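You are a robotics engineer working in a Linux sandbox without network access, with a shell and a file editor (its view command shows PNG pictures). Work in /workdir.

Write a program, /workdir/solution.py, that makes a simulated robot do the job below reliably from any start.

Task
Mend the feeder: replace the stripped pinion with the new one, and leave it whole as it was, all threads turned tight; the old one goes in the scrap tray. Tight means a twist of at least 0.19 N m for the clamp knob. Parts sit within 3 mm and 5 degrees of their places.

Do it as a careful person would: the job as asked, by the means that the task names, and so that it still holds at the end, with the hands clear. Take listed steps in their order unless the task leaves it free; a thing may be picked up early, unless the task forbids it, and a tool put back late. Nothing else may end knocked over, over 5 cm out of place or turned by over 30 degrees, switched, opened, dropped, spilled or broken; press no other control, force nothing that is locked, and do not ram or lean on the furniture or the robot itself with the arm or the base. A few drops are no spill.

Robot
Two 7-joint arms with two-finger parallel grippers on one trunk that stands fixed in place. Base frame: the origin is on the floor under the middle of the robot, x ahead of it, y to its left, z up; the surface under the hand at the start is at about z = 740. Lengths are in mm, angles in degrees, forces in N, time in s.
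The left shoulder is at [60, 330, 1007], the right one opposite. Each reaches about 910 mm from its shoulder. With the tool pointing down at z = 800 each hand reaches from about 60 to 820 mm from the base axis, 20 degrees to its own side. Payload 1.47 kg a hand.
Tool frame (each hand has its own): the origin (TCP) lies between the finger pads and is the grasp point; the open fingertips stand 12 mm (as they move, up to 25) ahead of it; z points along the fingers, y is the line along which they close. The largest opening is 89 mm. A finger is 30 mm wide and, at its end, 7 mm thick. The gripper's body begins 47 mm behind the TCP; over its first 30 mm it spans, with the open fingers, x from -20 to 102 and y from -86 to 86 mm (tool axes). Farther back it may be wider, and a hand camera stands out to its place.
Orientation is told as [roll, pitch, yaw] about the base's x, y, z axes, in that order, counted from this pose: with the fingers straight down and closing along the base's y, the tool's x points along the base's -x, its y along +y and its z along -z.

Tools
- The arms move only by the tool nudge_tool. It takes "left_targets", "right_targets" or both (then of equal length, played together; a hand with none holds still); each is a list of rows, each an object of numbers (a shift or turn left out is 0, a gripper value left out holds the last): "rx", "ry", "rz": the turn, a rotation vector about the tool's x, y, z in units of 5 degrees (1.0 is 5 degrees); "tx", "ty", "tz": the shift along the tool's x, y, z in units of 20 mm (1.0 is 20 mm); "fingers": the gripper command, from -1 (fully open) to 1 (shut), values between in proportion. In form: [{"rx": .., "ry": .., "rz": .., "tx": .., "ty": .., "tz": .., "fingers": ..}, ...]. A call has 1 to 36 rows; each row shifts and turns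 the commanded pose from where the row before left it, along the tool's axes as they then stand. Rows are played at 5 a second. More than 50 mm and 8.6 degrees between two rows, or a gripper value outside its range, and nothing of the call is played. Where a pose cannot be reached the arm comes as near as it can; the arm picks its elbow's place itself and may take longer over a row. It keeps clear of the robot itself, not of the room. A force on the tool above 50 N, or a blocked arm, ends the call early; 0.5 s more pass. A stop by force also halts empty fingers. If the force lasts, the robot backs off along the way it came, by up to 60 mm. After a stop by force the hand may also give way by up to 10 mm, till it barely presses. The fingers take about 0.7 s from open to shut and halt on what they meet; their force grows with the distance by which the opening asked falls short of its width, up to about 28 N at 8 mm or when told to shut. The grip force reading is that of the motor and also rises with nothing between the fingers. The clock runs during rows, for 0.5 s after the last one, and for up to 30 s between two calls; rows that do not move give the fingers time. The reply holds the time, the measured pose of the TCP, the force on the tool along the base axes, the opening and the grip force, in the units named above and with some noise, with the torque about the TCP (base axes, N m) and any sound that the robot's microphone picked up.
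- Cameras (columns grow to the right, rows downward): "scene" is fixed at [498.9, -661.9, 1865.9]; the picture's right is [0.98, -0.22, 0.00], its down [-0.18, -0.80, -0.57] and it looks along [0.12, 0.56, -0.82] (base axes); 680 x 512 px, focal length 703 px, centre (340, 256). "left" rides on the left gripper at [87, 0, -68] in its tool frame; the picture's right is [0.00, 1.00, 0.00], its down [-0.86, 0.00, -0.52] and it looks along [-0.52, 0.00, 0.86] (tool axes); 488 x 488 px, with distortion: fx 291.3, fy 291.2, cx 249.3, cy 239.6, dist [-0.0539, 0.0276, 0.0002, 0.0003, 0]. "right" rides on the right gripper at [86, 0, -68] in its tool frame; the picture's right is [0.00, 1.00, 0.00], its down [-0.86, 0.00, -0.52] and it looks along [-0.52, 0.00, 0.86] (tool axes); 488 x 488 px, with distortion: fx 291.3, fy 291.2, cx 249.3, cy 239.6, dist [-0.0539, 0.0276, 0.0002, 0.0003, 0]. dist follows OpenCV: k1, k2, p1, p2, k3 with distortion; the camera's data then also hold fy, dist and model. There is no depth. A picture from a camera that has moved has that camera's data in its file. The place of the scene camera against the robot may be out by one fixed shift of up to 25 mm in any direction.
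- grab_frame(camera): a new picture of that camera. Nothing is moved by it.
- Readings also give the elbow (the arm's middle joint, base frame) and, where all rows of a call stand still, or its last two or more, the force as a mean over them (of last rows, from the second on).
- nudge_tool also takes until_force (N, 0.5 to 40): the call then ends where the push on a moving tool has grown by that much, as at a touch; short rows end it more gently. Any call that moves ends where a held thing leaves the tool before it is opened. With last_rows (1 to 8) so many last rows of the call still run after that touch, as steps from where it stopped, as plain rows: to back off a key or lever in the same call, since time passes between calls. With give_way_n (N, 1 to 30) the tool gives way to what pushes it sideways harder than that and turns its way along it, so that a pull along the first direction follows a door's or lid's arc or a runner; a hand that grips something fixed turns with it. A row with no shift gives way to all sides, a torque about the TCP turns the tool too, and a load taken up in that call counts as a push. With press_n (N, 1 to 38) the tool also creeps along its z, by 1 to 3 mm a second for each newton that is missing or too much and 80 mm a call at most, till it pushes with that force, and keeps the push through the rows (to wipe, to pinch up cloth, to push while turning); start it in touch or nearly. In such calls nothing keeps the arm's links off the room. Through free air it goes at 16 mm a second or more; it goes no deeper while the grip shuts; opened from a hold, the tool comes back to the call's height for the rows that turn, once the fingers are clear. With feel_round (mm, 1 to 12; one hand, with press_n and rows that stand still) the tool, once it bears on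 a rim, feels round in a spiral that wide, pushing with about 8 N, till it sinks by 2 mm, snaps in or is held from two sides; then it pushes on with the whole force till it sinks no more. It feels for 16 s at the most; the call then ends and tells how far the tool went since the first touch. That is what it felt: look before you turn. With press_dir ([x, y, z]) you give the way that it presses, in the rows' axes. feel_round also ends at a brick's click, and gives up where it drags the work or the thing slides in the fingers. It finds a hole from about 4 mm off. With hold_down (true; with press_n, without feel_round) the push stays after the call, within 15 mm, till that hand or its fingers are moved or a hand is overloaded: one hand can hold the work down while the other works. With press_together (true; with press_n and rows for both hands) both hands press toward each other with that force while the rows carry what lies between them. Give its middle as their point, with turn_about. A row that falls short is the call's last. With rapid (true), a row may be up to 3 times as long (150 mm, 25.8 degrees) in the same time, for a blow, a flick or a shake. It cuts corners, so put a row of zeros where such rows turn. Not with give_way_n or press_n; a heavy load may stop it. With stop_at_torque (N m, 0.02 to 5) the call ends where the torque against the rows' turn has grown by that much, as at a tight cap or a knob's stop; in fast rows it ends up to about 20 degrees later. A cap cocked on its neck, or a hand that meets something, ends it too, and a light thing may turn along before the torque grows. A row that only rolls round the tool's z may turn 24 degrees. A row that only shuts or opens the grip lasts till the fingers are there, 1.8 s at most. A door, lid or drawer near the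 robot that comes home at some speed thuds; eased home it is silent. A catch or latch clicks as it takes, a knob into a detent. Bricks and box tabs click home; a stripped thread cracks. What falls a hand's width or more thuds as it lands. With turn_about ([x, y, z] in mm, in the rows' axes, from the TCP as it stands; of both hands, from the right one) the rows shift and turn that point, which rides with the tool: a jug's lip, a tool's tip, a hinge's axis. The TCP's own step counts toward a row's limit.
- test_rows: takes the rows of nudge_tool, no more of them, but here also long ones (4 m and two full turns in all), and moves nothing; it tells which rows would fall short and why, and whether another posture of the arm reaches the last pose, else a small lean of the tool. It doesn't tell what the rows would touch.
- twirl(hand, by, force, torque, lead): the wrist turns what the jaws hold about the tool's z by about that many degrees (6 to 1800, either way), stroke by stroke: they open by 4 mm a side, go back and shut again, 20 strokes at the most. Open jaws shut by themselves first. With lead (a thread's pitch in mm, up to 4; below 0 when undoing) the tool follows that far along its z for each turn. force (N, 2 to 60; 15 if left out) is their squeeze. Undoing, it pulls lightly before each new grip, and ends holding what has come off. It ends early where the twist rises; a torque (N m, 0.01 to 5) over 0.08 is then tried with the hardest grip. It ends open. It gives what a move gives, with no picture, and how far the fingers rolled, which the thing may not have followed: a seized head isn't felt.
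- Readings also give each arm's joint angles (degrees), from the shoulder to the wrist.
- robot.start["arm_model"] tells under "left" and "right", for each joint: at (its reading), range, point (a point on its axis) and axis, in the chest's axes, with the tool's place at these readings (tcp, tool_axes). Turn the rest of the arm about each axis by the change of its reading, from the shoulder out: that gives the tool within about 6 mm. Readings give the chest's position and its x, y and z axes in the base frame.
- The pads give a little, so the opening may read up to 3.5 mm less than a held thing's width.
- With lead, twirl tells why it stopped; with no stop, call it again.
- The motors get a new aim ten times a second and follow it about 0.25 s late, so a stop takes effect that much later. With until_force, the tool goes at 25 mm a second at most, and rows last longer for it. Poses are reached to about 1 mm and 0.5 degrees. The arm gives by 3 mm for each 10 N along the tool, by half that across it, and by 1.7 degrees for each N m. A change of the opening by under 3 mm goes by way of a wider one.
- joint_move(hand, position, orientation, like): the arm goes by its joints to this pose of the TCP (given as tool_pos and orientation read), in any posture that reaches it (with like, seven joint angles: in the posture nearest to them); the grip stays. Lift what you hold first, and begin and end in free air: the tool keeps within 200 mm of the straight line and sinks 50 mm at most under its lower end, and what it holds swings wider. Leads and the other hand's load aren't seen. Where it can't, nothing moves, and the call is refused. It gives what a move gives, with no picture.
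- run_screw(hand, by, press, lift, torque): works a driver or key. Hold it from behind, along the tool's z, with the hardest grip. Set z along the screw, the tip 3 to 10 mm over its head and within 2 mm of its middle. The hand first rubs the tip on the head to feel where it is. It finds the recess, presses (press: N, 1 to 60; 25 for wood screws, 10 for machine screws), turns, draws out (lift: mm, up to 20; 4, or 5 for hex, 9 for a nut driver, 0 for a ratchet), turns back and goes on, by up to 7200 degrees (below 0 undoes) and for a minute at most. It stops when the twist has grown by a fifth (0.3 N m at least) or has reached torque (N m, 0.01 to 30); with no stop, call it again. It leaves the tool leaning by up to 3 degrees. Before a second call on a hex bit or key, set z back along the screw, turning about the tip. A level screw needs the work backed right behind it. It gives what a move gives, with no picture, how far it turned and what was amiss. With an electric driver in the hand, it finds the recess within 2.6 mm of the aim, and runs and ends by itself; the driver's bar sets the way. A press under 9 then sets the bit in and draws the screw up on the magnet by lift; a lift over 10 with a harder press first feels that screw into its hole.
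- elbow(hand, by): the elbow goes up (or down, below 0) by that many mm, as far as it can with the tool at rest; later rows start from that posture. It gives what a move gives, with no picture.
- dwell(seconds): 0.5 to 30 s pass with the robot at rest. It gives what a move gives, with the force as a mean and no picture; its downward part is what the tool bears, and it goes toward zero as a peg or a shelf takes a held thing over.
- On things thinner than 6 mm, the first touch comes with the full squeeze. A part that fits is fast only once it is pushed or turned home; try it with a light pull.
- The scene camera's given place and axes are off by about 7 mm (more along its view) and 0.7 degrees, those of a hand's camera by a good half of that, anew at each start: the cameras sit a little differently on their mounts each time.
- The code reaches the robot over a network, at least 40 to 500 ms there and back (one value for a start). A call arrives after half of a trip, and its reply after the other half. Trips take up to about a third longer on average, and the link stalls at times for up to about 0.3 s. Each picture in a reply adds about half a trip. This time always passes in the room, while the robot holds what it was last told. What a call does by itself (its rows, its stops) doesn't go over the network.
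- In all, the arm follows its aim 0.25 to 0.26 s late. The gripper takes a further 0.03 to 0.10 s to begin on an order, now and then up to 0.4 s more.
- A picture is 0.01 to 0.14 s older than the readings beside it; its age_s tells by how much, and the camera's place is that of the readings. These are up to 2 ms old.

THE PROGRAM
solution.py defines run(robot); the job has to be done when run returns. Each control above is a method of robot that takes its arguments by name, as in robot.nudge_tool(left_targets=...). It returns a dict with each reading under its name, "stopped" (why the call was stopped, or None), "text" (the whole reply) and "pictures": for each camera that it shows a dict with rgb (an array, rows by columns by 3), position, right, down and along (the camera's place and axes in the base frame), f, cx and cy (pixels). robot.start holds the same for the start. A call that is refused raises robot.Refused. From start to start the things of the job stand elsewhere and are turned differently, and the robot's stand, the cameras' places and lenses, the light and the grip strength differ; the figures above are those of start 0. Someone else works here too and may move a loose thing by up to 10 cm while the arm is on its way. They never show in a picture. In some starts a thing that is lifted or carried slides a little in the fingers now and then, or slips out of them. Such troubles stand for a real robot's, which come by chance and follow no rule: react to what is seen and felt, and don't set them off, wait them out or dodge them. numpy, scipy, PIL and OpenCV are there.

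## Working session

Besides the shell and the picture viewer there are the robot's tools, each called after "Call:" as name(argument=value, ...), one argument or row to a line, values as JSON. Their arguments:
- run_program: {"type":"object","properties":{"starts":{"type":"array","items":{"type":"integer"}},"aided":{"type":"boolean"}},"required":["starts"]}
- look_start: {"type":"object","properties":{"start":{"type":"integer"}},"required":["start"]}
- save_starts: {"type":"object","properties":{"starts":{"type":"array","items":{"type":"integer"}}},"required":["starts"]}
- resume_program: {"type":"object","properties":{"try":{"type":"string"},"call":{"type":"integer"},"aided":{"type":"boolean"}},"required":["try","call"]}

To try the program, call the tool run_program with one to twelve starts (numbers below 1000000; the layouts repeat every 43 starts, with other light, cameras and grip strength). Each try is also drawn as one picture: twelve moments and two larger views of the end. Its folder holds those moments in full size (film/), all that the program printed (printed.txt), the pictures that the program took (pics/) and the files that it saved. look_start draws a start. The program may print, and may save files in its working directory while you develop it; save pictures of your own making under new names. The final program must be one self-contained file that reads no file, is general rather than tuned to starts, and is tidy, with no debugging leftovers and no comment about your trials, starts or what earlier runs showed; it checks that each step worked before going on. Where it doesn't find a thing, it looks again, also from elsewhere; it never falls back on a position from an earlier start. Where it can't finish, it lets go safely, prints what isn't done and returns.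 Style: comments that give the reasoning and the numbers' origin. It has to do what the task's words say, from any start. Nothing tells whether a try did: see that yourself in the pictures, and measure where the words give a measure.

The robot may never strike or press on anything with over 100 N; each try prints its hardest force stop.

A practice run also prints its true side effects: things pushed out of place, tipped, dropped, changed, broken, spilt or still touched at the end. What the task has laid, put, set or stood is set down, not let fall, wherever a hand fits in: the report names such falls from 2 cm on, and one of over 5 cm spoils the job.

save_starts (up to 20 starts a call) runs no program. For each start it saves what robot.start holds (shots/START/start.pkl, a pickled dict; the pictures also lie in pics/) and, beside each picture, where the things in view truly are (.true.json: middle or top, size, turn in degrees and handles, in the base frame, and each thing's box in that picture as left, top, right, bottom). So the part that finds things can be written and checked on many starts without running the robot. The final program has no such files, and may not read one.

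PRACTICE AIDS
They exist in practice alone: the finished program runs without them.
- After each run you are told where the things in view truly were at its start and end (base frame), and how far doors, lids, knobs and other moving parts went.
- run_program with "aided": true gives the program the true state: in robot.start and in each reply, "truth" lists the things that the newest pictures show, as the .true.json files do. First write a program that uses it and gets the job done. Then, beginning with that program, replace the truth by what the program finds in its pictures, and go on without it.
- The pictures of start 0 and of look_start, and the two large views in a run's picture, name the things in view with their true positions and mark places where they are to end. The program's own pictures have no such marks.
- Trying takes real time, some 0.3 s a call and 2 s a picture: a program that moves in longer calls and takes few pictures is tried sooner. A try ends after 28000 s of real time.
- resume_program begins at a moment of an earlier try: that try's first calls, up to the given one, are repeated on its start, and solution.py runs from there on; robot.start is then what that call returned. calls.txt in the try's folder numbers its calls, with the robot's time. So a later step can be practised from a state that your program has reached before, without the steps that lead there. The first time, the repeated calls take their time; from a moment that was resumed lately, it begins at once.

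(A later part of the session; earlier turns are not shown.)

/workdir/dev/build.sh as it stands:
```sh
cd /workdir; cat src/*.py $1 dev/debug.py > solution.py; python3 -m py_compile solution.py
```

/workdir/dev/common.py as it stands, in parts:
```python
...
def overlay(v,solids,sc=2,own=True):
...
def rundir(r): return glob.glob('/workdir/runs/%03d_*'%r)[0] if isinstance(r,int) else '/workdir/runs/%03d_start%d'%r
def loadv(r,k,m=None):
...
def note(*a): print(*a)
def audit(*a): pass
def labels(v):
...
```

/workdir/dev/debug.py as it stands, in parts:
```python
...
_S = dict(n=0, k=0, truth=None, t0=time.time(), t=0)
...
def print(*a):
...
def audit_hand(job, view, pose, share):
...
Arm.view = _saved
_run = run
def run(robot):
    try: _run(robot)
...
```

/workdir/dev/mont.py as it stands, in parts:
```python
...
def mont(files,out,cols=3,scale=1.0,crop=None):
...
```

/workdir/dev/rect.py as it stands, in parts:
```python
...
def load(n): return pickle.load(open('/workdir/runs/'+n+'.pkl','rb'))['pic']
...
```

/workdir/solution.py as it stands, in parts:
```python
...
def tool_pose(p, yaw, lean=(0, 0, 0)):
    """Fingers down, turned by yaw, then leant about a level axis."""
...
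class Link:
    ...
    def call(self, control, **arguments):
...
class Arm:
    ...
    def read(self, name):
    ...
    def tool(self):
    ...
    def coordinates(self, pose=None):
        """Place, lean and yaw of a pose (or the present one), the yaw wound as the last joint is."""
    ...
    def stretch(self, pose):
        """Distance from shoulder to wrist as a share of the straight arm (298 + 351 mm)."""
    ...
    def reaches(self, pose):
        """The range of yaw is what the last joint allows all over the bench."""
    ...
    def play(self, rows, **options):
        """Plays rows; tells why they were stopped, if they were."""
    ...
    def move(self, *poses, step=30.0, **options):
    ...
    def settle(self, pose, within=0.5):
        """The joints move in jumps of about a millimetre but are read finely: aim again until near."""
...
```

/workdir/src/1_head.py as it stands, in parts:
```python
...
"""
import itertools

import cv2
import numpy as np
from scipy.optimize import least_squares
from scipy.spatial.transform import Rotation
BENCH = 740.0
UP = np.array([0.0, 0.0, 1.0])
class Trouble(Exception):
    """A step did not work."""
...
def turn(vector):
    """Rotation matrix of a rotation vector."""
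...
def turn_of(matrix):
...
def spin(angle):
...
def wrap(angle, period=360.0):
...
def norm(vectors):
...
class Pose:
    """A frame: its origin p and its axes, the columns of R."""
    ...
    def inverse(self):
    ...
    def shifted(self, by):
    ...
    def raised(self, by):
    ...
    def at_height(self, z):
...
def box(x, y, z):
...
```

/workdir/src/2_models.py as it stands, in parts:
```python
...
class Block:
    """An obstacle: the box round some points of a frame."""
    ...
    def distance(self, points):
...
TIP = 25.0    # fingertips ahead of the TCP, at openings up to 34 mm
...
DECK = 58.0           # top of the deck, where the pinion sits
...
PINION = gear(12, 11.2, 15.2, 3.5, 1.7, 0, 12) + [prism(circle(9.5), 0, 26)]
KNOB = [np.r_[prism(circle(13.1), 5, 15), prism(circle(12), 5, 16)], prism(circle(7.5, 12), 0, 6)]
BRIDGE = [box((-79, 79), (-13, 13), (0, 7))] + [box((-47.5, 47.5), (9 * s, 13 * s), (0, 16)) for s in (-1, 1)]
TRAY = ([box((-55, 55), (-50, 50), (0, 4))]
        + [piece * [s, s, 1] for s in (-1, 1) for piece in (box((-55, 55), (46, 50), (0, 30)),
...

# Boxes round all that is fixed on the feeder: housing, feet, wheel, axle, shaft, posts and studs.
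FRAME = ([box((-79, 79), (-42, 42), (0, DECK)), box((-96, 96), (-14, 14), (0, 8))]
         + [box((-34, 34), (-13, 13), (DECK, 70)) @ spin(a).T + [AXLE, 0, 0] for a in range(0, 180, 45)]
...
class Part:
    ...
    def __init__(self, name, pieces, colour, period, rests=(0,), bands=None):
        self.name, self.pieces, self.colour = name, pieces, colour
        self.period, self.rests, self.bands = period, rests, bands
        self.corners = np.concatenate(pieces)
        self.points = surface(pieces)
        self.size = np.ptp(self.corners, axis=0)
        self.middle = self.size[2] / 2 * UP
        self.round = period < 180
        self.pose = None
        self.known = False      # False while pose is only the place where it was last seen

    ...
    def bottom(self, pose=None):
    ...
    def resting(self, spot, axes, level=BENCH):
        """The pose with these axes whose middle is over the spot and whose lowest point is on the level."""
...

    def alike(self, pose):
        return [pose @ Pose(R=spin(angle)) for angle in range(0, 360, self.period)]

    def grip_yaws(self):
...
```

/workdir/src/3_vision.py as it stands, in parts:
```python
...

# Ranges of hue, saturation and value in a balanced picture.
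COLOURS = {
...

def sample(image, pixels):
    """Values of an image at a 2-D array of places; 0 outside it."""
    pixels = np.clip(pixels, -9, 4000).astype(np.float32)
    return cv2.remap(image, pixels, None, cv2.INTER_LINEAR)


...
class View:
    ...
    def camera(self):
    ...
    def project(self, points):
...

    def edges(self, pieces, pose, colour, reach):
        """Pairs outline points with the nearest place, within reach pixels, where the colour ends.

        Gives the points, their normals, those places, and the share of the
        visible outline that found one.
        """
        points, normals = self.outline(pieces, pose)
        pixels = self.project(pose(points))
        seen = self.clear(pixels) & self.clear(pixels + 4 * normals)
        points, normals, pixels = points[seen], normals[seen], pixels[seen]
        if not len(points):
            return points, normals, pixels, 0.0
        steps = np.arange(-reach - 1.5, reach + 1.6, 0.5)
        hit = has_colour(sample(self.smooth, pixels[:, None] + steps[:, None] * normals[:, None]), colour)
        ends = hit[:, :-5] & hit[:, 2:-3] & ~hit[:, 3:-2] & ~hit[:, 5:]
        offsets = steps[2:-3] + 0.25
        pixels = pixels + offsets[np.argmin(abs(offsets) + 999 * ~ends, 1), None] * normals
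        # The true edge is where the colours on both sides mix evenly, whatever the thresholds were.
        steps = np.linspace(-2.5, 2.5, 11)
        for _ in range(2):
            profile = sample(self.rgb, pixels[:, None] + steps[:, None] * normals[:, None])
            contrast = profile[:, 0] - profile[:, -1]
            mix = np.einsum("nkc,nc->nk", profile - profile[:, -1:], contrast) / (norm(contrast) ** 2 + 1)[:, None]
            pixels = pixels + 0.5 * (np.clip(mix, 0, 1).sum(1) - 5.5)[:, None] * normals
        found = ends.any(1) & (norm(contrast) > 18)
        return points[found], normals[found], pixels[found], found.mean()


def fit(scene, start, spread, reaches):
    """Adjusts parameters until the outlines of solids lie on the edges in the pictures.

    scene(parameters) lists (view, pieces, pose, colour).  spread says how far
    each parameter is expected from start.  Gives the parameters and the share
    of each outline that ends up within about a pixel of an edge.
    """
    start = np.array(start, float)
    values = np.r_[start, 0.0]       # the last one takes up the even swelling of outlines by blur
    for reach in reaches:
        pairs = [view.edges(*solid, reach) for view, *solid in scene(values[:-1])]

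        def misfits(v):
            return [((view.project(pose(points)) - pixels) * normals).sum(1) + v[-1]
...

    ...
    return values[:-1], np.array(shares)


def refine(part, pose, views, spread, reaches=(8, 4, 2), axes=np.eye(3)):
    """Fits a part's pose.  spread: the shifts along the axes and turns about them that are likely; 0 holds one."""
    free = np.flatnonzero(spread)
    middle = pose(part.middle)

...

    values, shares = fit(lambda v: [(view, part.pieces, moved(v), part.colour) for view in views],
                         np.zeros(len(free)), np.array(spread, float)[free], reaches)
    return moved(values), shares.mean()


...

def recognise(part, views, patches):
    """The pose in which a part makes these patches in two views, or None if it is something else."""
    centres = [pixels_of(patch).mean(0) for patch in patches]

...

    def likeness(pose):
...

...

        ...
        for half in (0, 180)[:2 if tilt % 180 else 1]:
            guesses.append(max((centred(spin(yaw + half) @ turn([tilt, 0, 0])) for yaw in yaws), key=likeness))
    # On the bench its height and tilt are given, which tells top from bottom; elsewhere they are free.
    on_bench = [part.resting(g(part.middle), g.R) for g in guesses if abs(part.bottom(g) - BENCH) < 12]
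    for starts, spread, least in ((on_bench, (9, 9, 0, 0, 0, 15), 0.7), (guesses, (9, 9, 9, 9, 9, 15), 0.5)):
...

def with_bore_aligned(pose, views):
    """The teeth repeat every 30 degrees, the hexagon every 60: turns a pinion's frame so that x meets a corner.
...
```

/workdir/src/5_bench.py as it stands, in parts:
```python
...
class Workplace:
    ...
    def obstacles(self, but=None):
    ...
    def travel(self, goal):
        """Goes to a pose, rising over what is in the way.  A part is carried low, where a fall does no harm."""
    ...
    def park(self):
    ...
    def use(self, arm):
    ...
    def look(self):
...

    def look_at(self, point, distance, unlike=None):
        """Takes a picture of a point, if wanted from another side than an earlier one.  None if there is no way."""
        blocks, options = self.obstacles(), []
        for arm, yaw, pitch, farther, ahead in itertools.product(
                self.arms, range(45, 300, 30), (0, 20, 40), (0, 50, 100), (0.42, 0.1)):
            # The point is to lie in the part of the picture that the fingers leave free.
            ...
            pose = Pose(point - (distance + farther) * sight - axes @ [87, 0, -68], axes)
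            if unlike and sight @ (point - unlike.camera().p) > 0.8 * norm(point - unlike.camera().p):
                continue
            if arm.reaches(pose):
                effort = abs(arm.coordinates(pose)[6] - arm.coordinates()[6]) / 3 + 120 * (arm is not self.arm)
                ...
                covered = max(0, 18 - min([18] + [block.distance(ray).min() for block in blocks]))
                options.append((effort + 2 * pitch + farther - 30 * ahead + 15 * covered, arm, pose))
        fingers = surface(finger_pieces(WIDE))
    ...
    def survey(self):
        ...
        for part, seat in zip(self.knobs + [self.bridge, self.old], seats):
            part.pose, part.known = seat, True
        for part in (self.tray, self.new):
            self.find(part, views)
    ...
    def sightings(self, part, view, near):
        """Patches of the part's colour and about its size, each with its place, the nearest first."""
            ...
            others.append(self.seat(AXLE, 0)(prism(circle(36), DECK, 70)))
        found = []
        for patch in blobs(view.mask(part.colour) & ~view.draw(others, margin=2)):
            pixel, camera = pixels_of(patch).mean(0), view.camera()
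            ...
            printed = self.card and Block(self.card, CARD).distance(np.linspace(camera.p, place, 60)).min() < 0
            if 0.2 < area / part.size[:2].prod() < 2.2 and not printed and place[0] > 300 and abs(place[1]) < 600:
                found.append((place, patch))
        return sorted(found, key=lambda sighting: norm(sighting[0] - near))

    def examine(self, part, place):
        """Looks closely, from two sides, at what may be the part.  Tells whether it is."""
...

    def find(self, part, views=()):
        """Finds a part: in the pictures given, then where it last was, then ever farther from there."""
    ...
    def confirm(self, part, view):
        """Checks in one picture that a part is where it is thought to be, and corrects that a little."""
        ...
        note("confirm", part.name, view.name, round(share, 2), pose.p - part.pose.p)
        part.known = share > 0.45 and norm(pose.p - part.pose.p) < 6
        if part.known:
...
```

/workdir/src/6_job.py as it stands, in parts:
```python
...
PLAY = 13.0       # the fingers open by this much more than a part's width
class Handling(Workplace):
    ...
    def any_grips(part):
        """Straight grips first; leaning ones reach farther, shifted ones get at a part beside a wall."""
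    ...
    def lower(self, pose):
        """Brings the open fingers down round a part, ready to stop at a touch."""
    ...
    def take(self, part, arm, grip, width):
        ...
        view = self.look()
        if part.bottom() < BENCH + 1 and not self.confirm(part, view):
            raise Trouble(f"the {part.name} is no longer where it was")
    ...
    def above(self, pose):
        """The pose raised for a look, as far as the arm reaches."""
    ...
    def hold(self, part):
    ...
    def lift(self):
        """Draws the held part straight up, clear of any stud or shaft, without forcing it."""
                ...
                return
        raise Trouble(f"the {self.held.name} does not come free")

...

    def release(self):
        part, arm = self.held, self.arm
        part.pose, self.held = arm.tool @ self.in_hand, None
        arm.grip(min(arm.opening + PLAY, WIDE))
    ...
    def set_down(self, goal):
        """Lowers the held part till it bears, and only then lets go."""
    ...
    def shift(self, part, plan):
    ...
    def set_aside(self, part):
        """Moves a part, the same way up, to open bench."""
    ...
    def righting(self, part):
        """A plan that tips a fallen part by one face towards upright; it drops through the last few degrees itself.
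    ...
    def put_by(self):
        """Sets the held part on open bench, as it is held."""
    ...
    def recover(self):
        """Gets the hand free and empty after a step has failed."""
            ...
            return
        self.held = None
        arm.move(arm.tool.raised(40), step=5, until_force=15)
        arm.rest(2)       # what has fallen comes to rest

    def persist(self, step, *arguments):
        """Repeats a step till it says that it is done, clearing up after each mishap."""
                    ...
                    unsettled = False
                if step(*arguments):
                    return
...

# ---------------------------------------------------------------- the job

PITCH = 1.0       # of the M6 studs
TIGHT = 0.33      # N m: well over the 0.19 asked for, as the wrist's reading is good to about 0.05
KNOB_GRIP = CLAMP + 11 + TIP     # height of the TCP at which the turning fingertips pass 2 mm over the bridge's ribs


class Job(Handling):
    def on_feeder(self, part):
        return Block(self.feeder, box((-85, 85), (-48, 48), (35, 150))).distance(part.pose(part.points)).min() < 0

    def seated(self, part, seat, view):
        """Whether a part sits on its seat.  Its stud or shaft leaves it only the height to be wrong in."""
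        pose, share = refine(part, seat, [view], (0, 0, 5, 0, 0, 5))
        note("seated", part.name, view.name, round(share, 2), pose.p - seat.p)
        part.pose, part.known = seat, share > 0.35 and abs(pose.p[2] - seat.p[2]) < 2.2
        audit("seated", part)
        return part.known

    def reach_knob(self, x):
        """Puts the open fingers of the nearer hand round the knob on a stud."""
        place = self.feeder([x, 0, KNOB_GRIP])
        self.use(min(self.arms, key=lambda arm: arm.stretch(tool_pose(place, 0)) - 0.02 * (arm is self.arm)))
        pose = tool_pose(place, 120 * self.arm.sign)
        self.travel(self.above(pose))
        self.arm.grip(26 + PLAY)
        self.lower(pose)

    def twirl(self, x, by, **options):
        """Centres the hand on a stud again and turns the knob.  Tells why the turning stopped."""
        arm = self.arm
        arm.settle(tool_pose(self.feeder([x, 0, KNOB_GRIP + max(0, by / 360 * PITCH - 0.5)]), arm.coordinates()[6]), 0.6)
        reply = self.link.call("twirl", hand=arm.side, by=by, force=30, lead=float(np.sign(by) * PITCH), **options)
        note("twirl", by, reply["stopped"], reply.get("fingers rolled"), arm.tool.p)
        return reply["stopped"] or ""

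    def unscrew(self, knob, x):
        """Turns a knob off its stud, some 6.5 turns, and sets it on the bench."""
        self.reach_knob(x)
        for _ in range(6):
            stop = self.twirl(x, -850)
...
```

View /workdir/dev/m1.png

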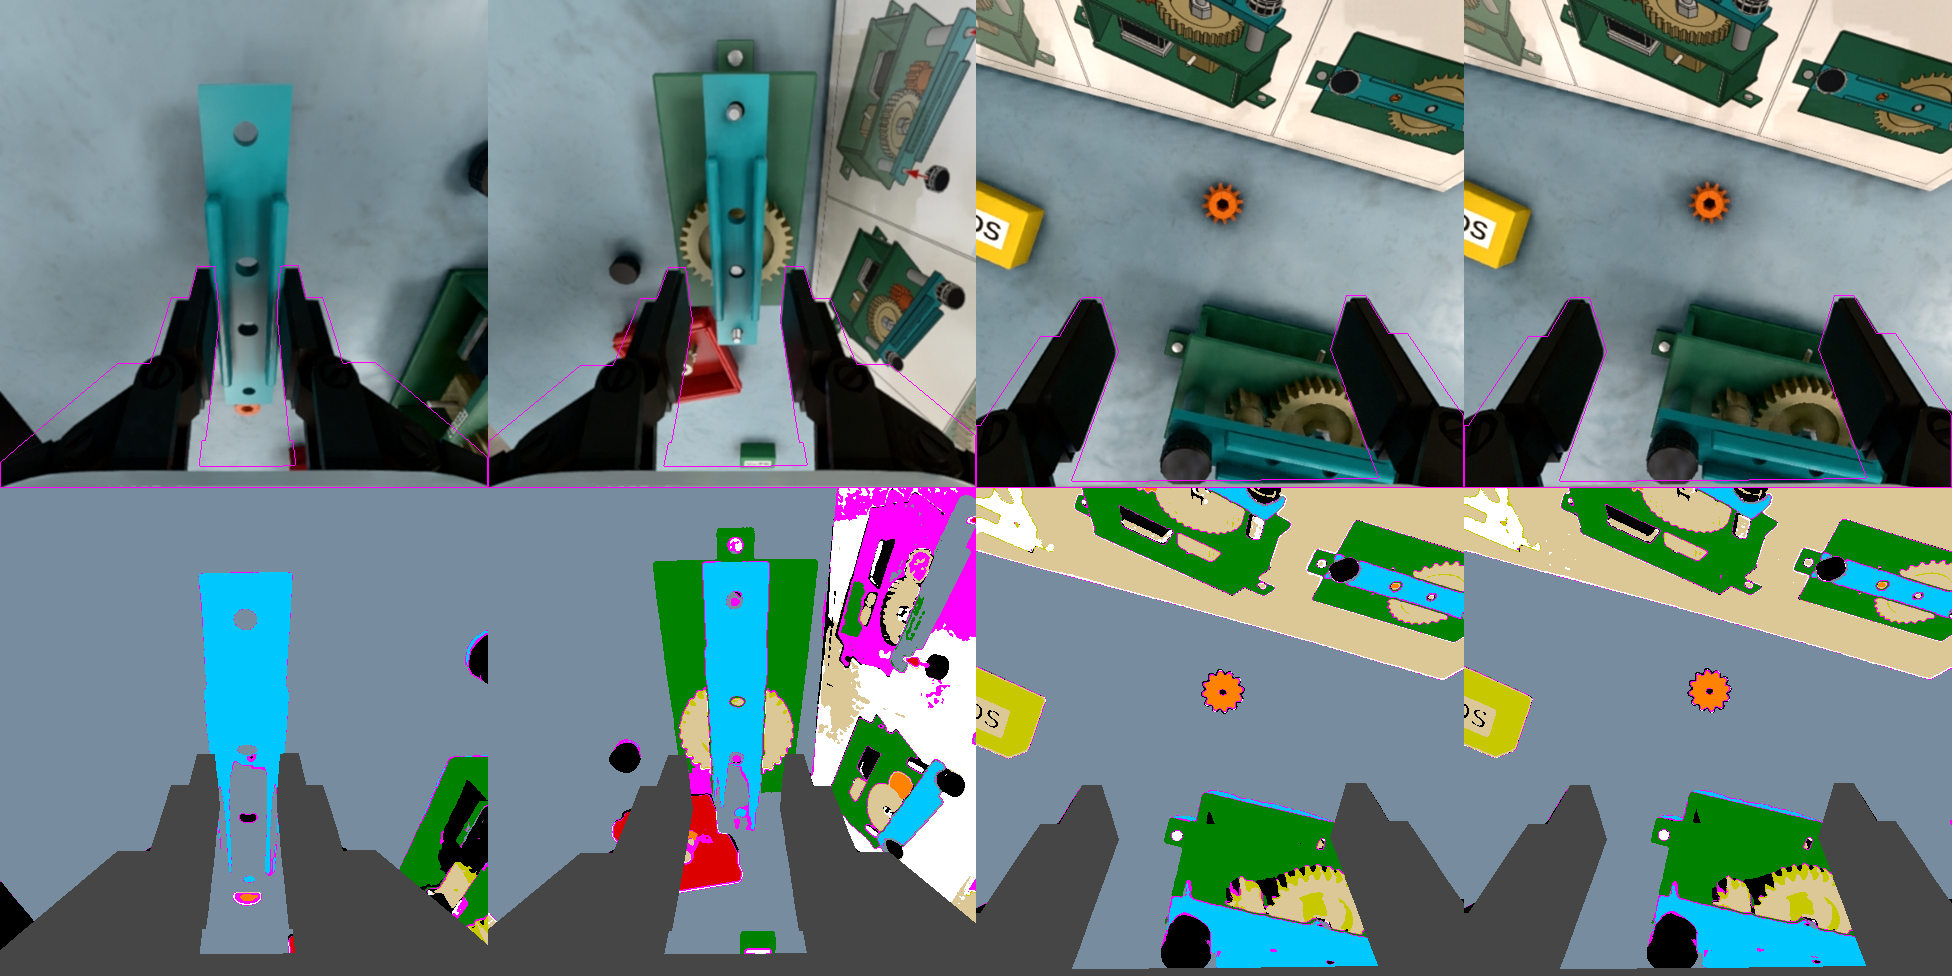

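```bash
cd /workdir && python3 - <<'E'
def sub(f,*pairs):
    s=open(f).read()
    for a,b in zip(pairs[::2],pairs[1::2]):
        if isinstance(a,tuple):
            i=s.index(a[0]);j=s.index(a[1],i) if a[1] else len(s);s=s[:i]+b+s[j:]
        else:
            assert s.count(a)==1,(f,a,s.count(a));s=s.replace(a,b)
    open(f,'w').write(s)
open('dev/sub.py','w').write('''def sub(f,*pairs):
    f='/workdir/'+f;s=open(f).read()
    for a,b in zip(pairs[::2],pairs[1::2]):
        if isinstance(a,tuple):
            i=s.index(a[0]);j=s.index(a[1],i) if a[1] else len(s);s=s[:i]+b+s[j:]
        else:
            assert s.count(a)==1,(f,a,s.count(a));s=s.replace(a,b)
    open(f,'w').write(s)
''')
sub('src/1_head.py','import itertools\n','import itertools\nimport re\n','from scipy.optimize','from scipy.ndimage import maximum_filter1d\nfrom scipy.optimize')
sub('src/2_models.py',("TRAY = (","\n# Boxes round"),'''TRAY = [box((-55, 55), (-50, 50), (0, 4))] + [
    piece * [s, s, 1] for s in (-1, 1) for piece in (     # two walls, a lip and a handle on either side
        box((-55, 55), (46, 50), (0, 30)), box((51, 55), (-50, 50), (0, 30)),
        box((-55, 55), (46, 54), (26, 30)), box((51, 64), (-50, 50), (21, 28)))]
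''',"        self.pose = None\n","        self.pose, self.seat = None, None\n",
"    def alike(self","""    def near_seat(self, within):
        return bool(self.seat) and norm(self.pose.p - self.seat.p) < within and self.pose.tilt < 2 * within

    def alike(self""")
sub('src/3_vision.py',("# Ranges of hue","def sample"),'''# Ranges of hue, saturation and value in a balanced picture: first the plain colour, then how it
# looks in glare or in the red glow of the tray.
COLOURS = {
    "green": [((115, 168), (0.22, 1), (12, 255))],
    "teal": [((176, 200), (0.48, 1), (35, 400)), ((174, 191), (0.25, 1), (135, 400))],
    "orange": [((9, 32), (0.55, 1), (28, 400)), ((8, 28), (0.3, 1), (150, 400))],
    "red": [((-25, 7), (0.45, 1), (30, 400)), ((-25, 7), (0.25, 1), (130, 400))],
    "beige": [((29, 70), (0.10, 0.55), (35, 400)), ((14, 60), (0.2, 0.9), (30, 400))],
    "brass": [((28, 85), (0.15, 1), (18, 400))],
    "black": [((0, 360), (0, 1), (0, 24)), ((0, 360), (0, 0.28), (0, 42)), ((-140, 100), (0, 0.28), (0, 75)),
              ((0, 360), (0, 0.09), (0, 75)), ((-20, 70), (0, 0.12), (0, 125))],
    "paper": [((-25, 110), (0.025, 0.22), (95, 400))],
    "bench": [((150, 250), (0.02, 0.45), (50, 400))],
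}


def has_colour(rgb, name, shades=None):
    hue, sat, value = np.moveaxis(cv2.cvtColor(rgb, cv2.COLOR_RGB2HSV), -1, 0)
    return np.any([((hue - h0) % 360 <= h1 - h0) & (sat >= s0) & (sat <= s1) & (value >= v0) & (value <= v1)
                   for (h0, h1), (s0, s1), (v0, v1) in COLOURS[name][:shades]], axis=0)


''',("    def edges(","        points, normals = self.outline"),'''    def edges(self, pieces, pose, colour, reach, any_edge):
        """Pairs outline points with the nearest place, within reach pixels, where the colour ends.

        With any_edge, another sharp edge will do where glare has taken the colour away.
        Gives the points, their normals, those places, and the share of the visible outline that found one.
        """
''',("        hit = has_colour(sample","        # The true edge"),'''        profile = sample(self.smooth, pixels[:, None] + steps[:, None] * normals[:, None])
        hit, jump = has_colour(profile, colour), norm(profile[:, 5:] - profile[:, :-5])
        ends = hit[:, :-5] & hit[:, 2:-3] & ~hit[:, 3:-2] & ~hit[:, 5:] & (jump > 10)
        sharp = any_edge & (jump > 18) & (jump == maximum_filter1d(jump, 7))
        sharp[:, [0, -1]] = False
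        offsets = steps[2:-3] + 0.25
        doubt = abs(offsets) + np.where(ends, 0, np.where(sharp, reach, np.inf))
        pixels = pixels + offsets[doubt.argmin(1), None] * normals
''',"found = ends.any(1) &","found = (ends | sharp).any(1) &",
"def fit(scene, start, spread, reaches):","def fit(scene, start, spread, reaches, any_edge=False):",
"view.edges(*solid, reach)","view.edges(*solid, reach, any_edge)",
"[free], reaches)","[free], reaches, any_edge=True)",
"    free = np.flatnonzero(spread)\n","    free = np.flatnonzero(spread[:5 if part.pieces is KNOB else 6])      # a knob looks the same at any yaw\n",
"def recognise(part, views, patches):","def recognise(part, views, patches, level):",
("    # On the bench its height","def with_bore"),'''    def best(starts, spread):
        fits = [refine(part, pose, views, spread, (12, 6, 3, 2)) for pose in starts]
        note("recognise", part.name, [v.name for v in views], [(round(p.tilt), round(part.bottom(p), 1), round(s, 2), round(likeness(p), 2)) for p, s in fits])
        return max([((share + likeness(pose)) / 2, pose) for pose, share in fits], key=lambda f: f[0], default=(0, None))

    # Resting on the level below it, its height and tilt are given, which tells top from bottom.
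    # Only if that fits clearly worse is it taken to lie on something else.
    score, pose = best([part.resting(g(part.middle), g.R, level) for g in guesses], (9, 9, 0, 0, 0, 15))
    if score < 0.85 and len(part.rests) > 1:
        free_score, free_pose = best(guesses, (9, 9, 9, 9, 9, 15))
        if free_score > score + 0.08 and part.bottom(free_pose) > BENCH - 3:
            score, pose = free_score, free_pose
    return score, pose


''','''"""The pose in which a part makes these patches in two views, or None if it is something else."""''',
'''"""The pose in which a part best makes these patches in two views, and how well it does (0 to 1)."""''',
"key=likeness))\n","key=likeness))\n\n")
sub('src/5_bench.py',"unlike=None):","unlike=()):",
'if wanted from another side than an earlier one.  None if there is no way.','from another side than the views given.  None if there is no way.',
("            if unlike and sight","            if arm.reaches(pose):"),"",
"                options.append((effort + 2 * pitch + farther - 30 * ahead + 15 * covered, arm, pose))",
"""                alike = sum(max(0, 42 - np.degrees(np.arccos(min(sight @ other / norm(other), 1)))) for other in earlier)
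                options.append((effort + 2 * pitch + farther - 30 * ahead + 15 * covered + 12 * alike, arm, pose))""",
"        blocks, options = self.obstacles(), []\n","        blocks, options = self.obstacles(), []\n        earlier = [point - view.camera().p for view in unlike]\n",
"            part.pose, part.known = seat, True\n","            part.pose, part.seat, part.known = seat, seat, True\n        self.new.seat = self.old.seat\n",
"            if 0.2 < area / part.size[:2].prod() < 2.2 and not printed and place[0] > 300 and abs(place[1]) < 600:\n",
"""            if (0.2 < area / part.size[:2].prod() < 2.2 and plain[patch].mean() > 0.2 and not printed
                    and place[0] > 300 and abs(place[1]) < 600):
""","        found = []\n        for patch","        found, plain = [], has_colour(view.smooth, part.colour, -1)\n        for patch",
("    def examine(","    def find(self"),'''    def level_under(self, place):
        if (abs(self.feeder.inverse()(place)[:2]) < (79, 42)).all():
            return self.feeder.p[2] + DECK
        return BENCH + 4 * self.in_tray(place)

    def in_tray(self, place):
        return self.tray.known and (abs(self.tray.pose.inverse()(place)) < (51, 46, 30)).all()

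    def examine(self, part, place):
        """Looks closely at what may be the part, from two sides or, in doubt, three.  Tells whether it is."""
        views, sighted, best = [], [], (0.5, None)
        while len(views) < 3 and best[0] < 0.75 and (view := self.look_at(place, 140 + part.size[0], views)):
            views.append(view)
            found = self.sightings(part, view, place)
            if found and norm((found[0][0] - place)[:2]) < 60:
                place, patch = found[0]
                best = max([best] + [recognise(part, (other, view), (earlier, patch), self.level_under(place))
                                     for other, earlier in sighted], key=lambda result: result[0])
                sighted.append((view, patch))
            elif not sighted:
                break
        if pose := best[1]:
            part.pose = with_bore_aligned(pose, views) if part.pieces is PINION and pose.tilt < 8 else pose
            part.known = True
            audit("found", part)
        return part.known

''',"share > 0.45 and norm","share > (0.35 if part is self.old else 0.55) and norm")
sub('src/6_job.py',"if part.bottom() < BENCH + 1 and not self.confirm(part, view):","if not (part.near_seat(1) or self.confirm(part, view)):",
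("        raise Trouble(f\"the {self.held.name} does not come free\")","    def release"),'''        part = self.held
        self.release()
        raise Trouble(f"the {part.name} does not come free")

    def carry(self, goal):
        """Brings the held part over its goal and sees whether it has slid in the fingers."""
        part, arm = self.held, self.arm
        self.travel(self.above(goal @ self.in_hand.inverse()))
        view = self.look()
        pose, share = refine(part, arm.tool @ self.in_hand, [view], (3, 0, 3, 0, 3, 10), (16, 8, 4, 2), arm.tool.R)
        audit_hand(self, view, pose, share)
        slide = self.in_hand.inverse() @ arm.tool.inverse() @ pose
        if share > 0.5 and max(norm(slide(part.middle) - part.middle), norm(turn_of(slide.R)) / 2) > 1.5:
            self.in_hand = arm.tool.inverse() @ pose      # less than that is within the error of one picture
        return view

''',"part.pose, self.held = arm.tool @ self.in_hand, None","part.pose, part.known, self.held = arm.tool @ self.in_hand, False, None",
"        self.held = None\n        arm.move(arm.tool.raised(40)","        self.held = None\n        if arm.read(\"grip_force\") > 5:\n            arm.grip(arm.opening + PLAY)\n        arm.move(arm.tool.raised(40)",
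("# ---------------------------------------------------------------- the job",None),'''# ---------------------------------------------------------------- the job

PITCH = 1.0       # of the M6 studs
TIGHT = 0.33      # N m: well over the 0.19 asked for, as the wrist's reading is good to about 0.05
KNOB_GRIP = 11 + TIP     # from a knob's seat up to the TCP, when the turning fingertips pass 2 mm over the bridge's ribs


class Job(Handling):
    """The steps.  Each does one move towards its end and tells whether that end is reached."""

    def on_feeder(self, part):
        return Block(self.feeder, box((-85, 85), (-48, 48), (35, 150))).distance(part.pose(part.points)).min() < 0

    def seated(self, part):
        """Looks whether a part sits on its seat.  Its studs or shaft leave it only the height to be wrong in."""
        seat = Pose(part.seat.p, spin(part.pose.yaw))
        pose, share = refine(part, seat, [self.look()], (0, 0, 5, 0, 0, 5) if part.round else (1, 1, 5, 0, 0, 5))
        note("seated", part.name, round(share, 2), pose.p - seat.p)
        part.pose, part.known = seat, share > 0.45 and norm(pose.p - seat.p) < 2.2
        audit("seated", part)
        return part.known

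    def reach_knob(self, knob):
        """Puts the open fingers of the nearer hand round a knob on its stud."""
        place = knob.seat.raised(KNOB_GRIP).p
        self.use(min(self.arms, key=lambda arm: arm.stretch(tool_pose(place, 0)) - 0.02 * (arm is self.arm)))
        pose = tool_pose(place, 120 * self.arm.sign)
        self.travel(self.above(pose))
        self.arm.grip(26 + PLAY)
        self.lower(pose)

    def twirl(self, knob, by, **options):
        """Centres the hand on the stud again, high enough for the way down, and turns.  Tells why that stopped."""
        arm = self.arm
        place = knob.seat.raised(KNOB_GRIP + max(0, by / 360 * PITCH - 0.5)).p
        arm.settle(tool_pose(place, arm.coordinates()[6]), 0.6)
        reply = self.link.call("twirl", hand=arm.side, by=by, force=30, lead=float(np.sign(by) * PITCH), **options)
        note("twirl", by, reply["stopped"], reply.get("fingers rolled"), arm.tool.p)
        return reply["stopped"] or ""

    def unscrew(self, knob):
        """Turns a knob off its stud, some 6.5 turns, and sets it on the bench.

        Each call starts at the same height, so that the knob rises into a deep grip.
        """
        self.reach_knob(knob)
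        arm, stop = self.arm, ""
        for _ in range(6):
            if "come off" not in stop and "hold nothing" not in stop:
                stop = self.twirl(knob, -850)
        if "come off" not in stop:
            knob.known = False
            raise Trouble(f"the clamp knob did not come off ({stop or 'it turns on and on'})")
        arm.grip(0)
        knob.pose = Pose(arm.tool([0, 0, TIP + 7]), spin(arm.tool.yaw))
        self.hold(knob)
        self.lift()
        self.put_by()

    def remove(self, part):
        """Gets a knob or the bridge off the feeder."""
        if not self.on_feeder(part):
            return True
        if part in self.knobs and part.near_seat(9):
            self.unscrew(part)
        else:
            self.set_aside(part)
        return False

    def scrap(self, part):
        """Gets the old pinion into the tray."""
        if self.in_tray(part.pose(part.middle)):
            return True
        goals = [(0, part.resting(self.tray.pose.p, spin(yaw) @ part.pose.R, BENCH + 4)) for yaw in range(0, 360, 30)]
        plan = self.plan(part, [grip for grip in self.any_grips(part) if grip[2] <= 20], lambda *_: goals)
        if not plan:      # no one arm reaches both: hand it over by way of the bench
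            self.set_aside(part)
            return False
        *how, goal = plan
        self.take(part, *how)
        if not self.confirm(self.tray, self.carry(goal)):
            raise Trouble("the scrap tray is no longer where it was")
        self.set_down(goal)
        return False

    def fetch(self, part, seat):
        """Brings a part over a seat in a straight grip, and gives the seat turned to suit that grip.

        Where the part first has to be righted or moved into the open, does one such move and gives None.
        """
        def goals(arm, grip, _):
            """A knob needs the wrist wound back, ready for its first turn."""
            return [(0, goal) for goal in part.alike(seat)
                    if part not in self.knobs or arm.coordinates(goal @ grip)[6] > 170 * arm.sign + 85]

        on_bench, standing = abs(part.bottom() - BENCH) < 1.5, part.pose.tilt <= 8
        if on_bench and standing and (plan := self.plan(part, [(0, yaw, 0, 0) for yaw in part.grip_yaws()], goals)):
            *how, goal = plan
            self.take(part, *how)
            self.carry(goal)
            if self.in_hand.tilt < 175:
                raise Trouble(f"the {part.name} has tipped in the fingers")
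            return min(part.alike(goal), key=lambda pose: abs(wrap(pose.yaw - (self.arm.tool @ self.in_hand).yaw)))
        if on_bench and not standing and (plan := self.righting(part)):
            self.shift(part, plan)
        else:
            self.set_aside(part)
        part.known &= on_bench and standing      # one picture doesn't show which way up it is
        return None

    def offer(self, target, height):
        """Holds the part just over the tips that are to enter it, at a height over its seat."""
        if self.arm.move(target.raised(height + 4), step=4, until_force=4):
            raise Trouble(f"the {self.held.name} met something above its seat")
        self.arm.settle(target.raised(height + 2.5), 0.4)

    def sink(self, target, force=10):
        """Lowers the part, letting the studs guide it.  Gives the height over its seat at which it stops."""
        arm = self.arm
        arm.move(arm.tool.at_height(target.p[2] - 5), step=1.5, until_force=force, give_way_n=2)
        note("sink", arm.tool.p - target.p, arm.read("contact_force"))
        return arm.tool.p[2] - target.p[2]

    def feel_round(self):
        stop = self.arm.play([{}] * 3, press_n=8, feel_round=4)
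        note("feel", stop and stop[30:80], self.arm.tool.p)

    def install(self, part):
        """Puts the new pinion on its shaft or the bridge on its studs."""
        if part.near_seat(2.5):
            return True
        if not (goal := self.fetch(part, part.seat)):
            return False
        depth = 24 if part is self.new else 14      # from the tips of shaft or studs down to the seat
        arm, target = self.arm, goal @ self.in_hand.inverse()
        self.offer(target, depth)
        height = self.sink(target)
        if height > depth - 4:
            self.feel_round()
            height = self.sink(target)
        # Past the shaft's round tip, the hexagon and then the teeth may have to be turned into line.
        for angle in (0, 4, -4, 10, -10, 17, -17, 24, 30, 36) if part is self.new else (0, 0):
            if 2.5 < height <= depth - 4:
                arm.move((goal @ Pose(R=spin(angle)) @ self.in_hand.inverse()).raised(height + 2), step=2)
                height = self.sink(target)
        if height > 2.5:
            raise Trouble(f"the {part.name} stops {height:.0f} mm above its seat")
        self.release()
        return self.seated(part)

    def start_thread(self, goal):
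        """Sets the held knob on its stud, gives it its first turn without letting go, and tries it with a pull."""
        arm, knob, grip = self.arm, self.held, self.in_hand.inverse()

        def turned(pose, angles):
            return [pose @ Pose(R=spin(-angle)) @ grip for angle in angles]

        for attempt in range(3):
            self.offer(goal @ grip, 1)
            self.sink(goal @ grip, 5)
            if attempt:
                self.feel_round()
            arm.move(*turned(Pose((arm.tool @ self.in_hand).p, goal.R), np.arange(7.5, 211, 7.5)), press_n=5, give_way_n=3)
            note("first turn", arm.tool.p - (goal @ grip).p, arm.read("contact_force"))
            low = arm.tool
            if arm.move(low.raised(7), step=1, until_force=10) and arm.tool.p[2] < low.p[2] + 3:
                knob.pose, self.held = goal, None
                arm.grip(26 + PLAY)
                return
            arm.move(*turned(goal.raised(6), (140, 70, 0)))
        raise Trouble("the clamp knob's thread did not take")

    def screw_on(self, knob):
        """Gets a knob onto its stud and turns it tight."""
        if knob.near_seat(9):
            self.reach_knob(knob)
        elif goal := self.fetch(knob, knob.seat.raised(6)):
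            self.start_thread(goal)
        else:
            return False
        stop, turns = "", 0
        while not stop and turns < 12:
            stop = self.twirl(knob, 540, torque=TIGHT)
            turns += self.link.readings["fingers rolled"] / 360
        slipping = re.search(r"at about ([\\d.]+) N m", stop)      # a weak grip may slip when it is tight enough
        tight = "rose to the torque" in stop or (slipping and float(slipping[1]) > 0.25)
        self.arm.grip(26 + PLAY)
        self.arm.move(self.above(self.arm.tool), step=10)
        if (self.seated(knob) or turns > 5) and tight:
            knob.known = True
            return True
        if tight:
            self.unscrew(knob)
            raise Trouble("the clamp knob bound before it was down")
        raise Trouble(f"the clamp knob is not tight ({stop or 'it turns freely'})")

    def check_tray(self):
        """The tray and the old pinion are all that is still loose: sees that nobody has parted them."""
        if view := self.look_at(self.tray.pose.p + 12 * UP, 250):
            self.confirm(self.tray, view)
            self.confirm(self.old, view)
        self.persist(self.scrap, self.old)

    def steps(self):
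        return [("finding the feeder, the new pinion and the tray", self.survey),
                ("taking the first knob off", self.persist, self.remove, self.knobs[1]),
                ("taking the second knob off", self.persist, self.remove, self.knobs[0]),
                ("taking the bridge off", self.persist, self.remove, self.bridge),
                ("putting the old pinion in the tray", self.persist, self.scrap, self.old),
                ("fitting the new pinion", self.persist, self.install, self.new),
                ("putting the bridge back", self.persist, self.install, self.bridge),
                ("tightening the first knob", self.persist, self.screw_on, self.knobs[0]),
                ("tightening the second knob", self.persist, self.screw_on, self.knobs[1]),
                ("a last look at the tray", self.check_tray),
                ("moving the hands clear", self.park)]

    def give_up(self):
        """Leaves nothing in the hand and gets it out of the way."""
        try:
            self.recover()
        except Trouble:
            if self.held:      # then it goes on whatever is under it
                self.arm.move(self.arm.tool.at_height(BENCH + TIP), step=3, until_force=3)
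                self.release()
        self.park()


def run(robot):
    job = Job(robot)
    steps = job.steps()
    try:
        while steps:
            _, step, *arguments = steps[0]
            checkpoint(job, steps)
            step(*arguments)
            steps.pop(0)
        print("The feeder is mended.")
    except Trouble as trouble:
        print(f"Stopped because {trouble}. Not done: {'; '.join(step[0] for step in steps)}.")
        try:
            job.give_up()
        except Trouble as further:
            print(f"The hand may not be clear: {further}.")
''',"def persist(self, step, *arguments):","def persist(self, step, part):",
"                if step(*arguments):","""                for thing in (self.tray, part):
                    if not thing.known:
                        self.find(thing)
                if step(part):""")
sub('dev/debug.py',"_run = run\n","""STATE = None
def _pp(p): return p and (p.p, p.R)
def _up(p): return p and Pose(*p)
def checkpoint(job, steps):
    note('STEP', steps[0][0])
    pickle.dump(dict(left=len(steps), feeder=_pp(job.feeder), card=_pp(job.card), bare=job.bare, arm=job.arms.index(job.arm), arms=[(a.mount, _pp(a.seat)) for a in job.arms],
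        parts=[(_pp(p.pose), _pp(p.seat), p.known) for p in job.parts]), open('state%d.pkl' % _S['n'], 'wb'))
def restore(job, d):
    job.feeder, job.card, job.bare, job.arm = _up(d['feeder']), _up(d['card']), d['bare'], job.arms[d['arm']]
    for a, (m, s) in zip(job.arms, d['arms']): a.mount[:] = m; a.seat = _up(s)
    for p, (q, s, k) in zip(job.parts, d['parts']): p.pose, p.seat, p.known = _up(q), _up(s), k
_steps = Job.steps
def _resumed(self):
    steps = _steps(self)
    if STATE:
        import base64, zlib
        d = pickle.loads(zlib.decompress(base64.b64decode(STATE))); restore(self, d); steps = steps[-d['left']:]
    return experiment(self, steps) if 'experiment' in globals() else steps
Job.steps = _resumed
_run = run
""")
open('dev/build.sh','w').write('''# build.sh [experiment.py|""] [state.pkl]
cd /workdir; cat src/*.py $1 dev/debug.py > solution.py
[ -n "$2" ] && python3 -c "import sys,zlib,base64;print('STATE =',base64.b64encode(zlib.compress(open('$2','rb').read())))" >> solution.py
python3 -m py_compile solution.py
''')
E
sh dev/build.sh; cd dev; cat > t10.py <<'E'
from common import *
# single-view fits against the truth, in every saved view where a part stands near the middle of the picture
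import collections
class R: start=pickle.load(open('../shots/0/start.pkl','rb'))
J=Job(R);P={p.name:p for p in J.parts};res=collections.defaultdict(list);ims=[];rng=np.random.default_rng(0)
for d in sys.argv[1:]:
  r=tuple(map(int,d.split(':')))
  for k in range(13,len(glob.glob(rundir(r)+'/v*.pkl'))):
    v=loadv(r,k)
    for t in v.truth or []:
        if t['name'] in P and 'centre' in t and t['tilt']<3:
            p=P[t['name']];pose=Pose(np.array(t['centre'])-p.middle,spin(t['yaw']));l=v.tool.inverse()(t['centre'])
            if abs(l[1])>12 or abs(l[0])>25 or l[2]>130: continue
            hand=l[2]<35
            if hand: q,sh=refine(p,pose.shifted(v.tool.R@[rng.normal()*2,0,rng.normal()*2]),[v],(3,0,3,0,3,10),(16,8,4,2),v.tool.R)
            else: q,sh=refine(p,pose.shifted(np.r_[rng.normal(size=2),0]),[v],(3,3,0,0,0,5))
            e=norm(q(p.middle)-t['centre']);res[p.name,hand].append((sh,e,q.tilt))
            if sh<(0.5 if p is J.old else 0.7) or e>1.5:
                print(r,k,p.name,hand,round(sh,2),q(p.middle)-t['centre'],round(q.tilt,1))
                c=np.clip(v.project(t['centre']).astype(int),60,427);f=lambda im,s: im[s*(c[1]-60):s*(c[1]+60),s*(c[0]-60):s*(c[0]+60)]
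                ims+=[f(overlay(v,[(p.pieces,q)],2),2),cv2.resize(f(labels(v),1),(240,240),interpolation=0)] if p.round else [cv2.resize(overlay(v,[(p.pieces,q)],1),(240,240)),cv2.resize(labels(v),(240,240))]
for k,a in res.items(): a=np.array(a);print(k,len(a),'share',np.percentile(a[:,0],[0,10,50]),'err',np.percentile(a[:,1],[50,90,100]),'tilt',a[:,2].max().round(1))
if ims: mont(ims[:40],'m1.png',8)
E
python3 t10.py 14:1 14:5 14:7
```

```text
(14, 1) 19 clamp knob True 1.0 [ 0.46 -1.21 -0.86] 0.8
(14, 1) 35 stripped pinion True 0.55 [ 1.27 -2.33 -5.54] 10.8
(14, 7) 26 stripped pinion False 0.47 [-0.22 -0.26  0.  ] 0.0
(14, 7) 27 stripped pinion True 0.75 [0.75 1.31 1.99] 3.3
(14, 7) 28 stripped pinion True 0.6 [-0.61 -1.07 -1.12] 0.1
(14, 7) 55 clamp knob True 1.0 [ 0.83 -1.43 -0.77] 0.3
('clamp knob', np.True_) 6 share [0.92 0.95 0.99] err [1.26 1.69 1.82] tilt 2.3
('clamp knob', np.False_) 17 share [0.97 0.98 1.  ] err [0.4  0.52 0.56] tilt 0.0
('gear bridge', np.False_) 5 share [0.88 0.91 0.95] err [0.48 0.51 0.51] tilt 0.0
('gear bridge', np.True_) 3 share [0.81 0.82 0.84] err [0.66 0.72 0.73] tilt 0.3
('stripped pinion', np.False_) 21 share [0.47 0.54 0.62] err [0.31 0.82 0.97] tilt 0.0
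('stripped pinion', np.True_) 6 share [0.55 0.58 0.68] err [1.31 4.32 6.14] tilt 10.8
('scrap tray', np.False_) 15 share [0.91 0.93 0.96] err [0.22 0.41 0.5 ] tilt 0.0
('new pinion', np.False_) 4 share [0.94 0.95 0.97] err [0.6  0.71 0.75] tilt 0.0
('new pinion', np.True_) 1 share [0.9 0.9 0.9] err [0.35 0.35 0.35] tilt 0.7
```

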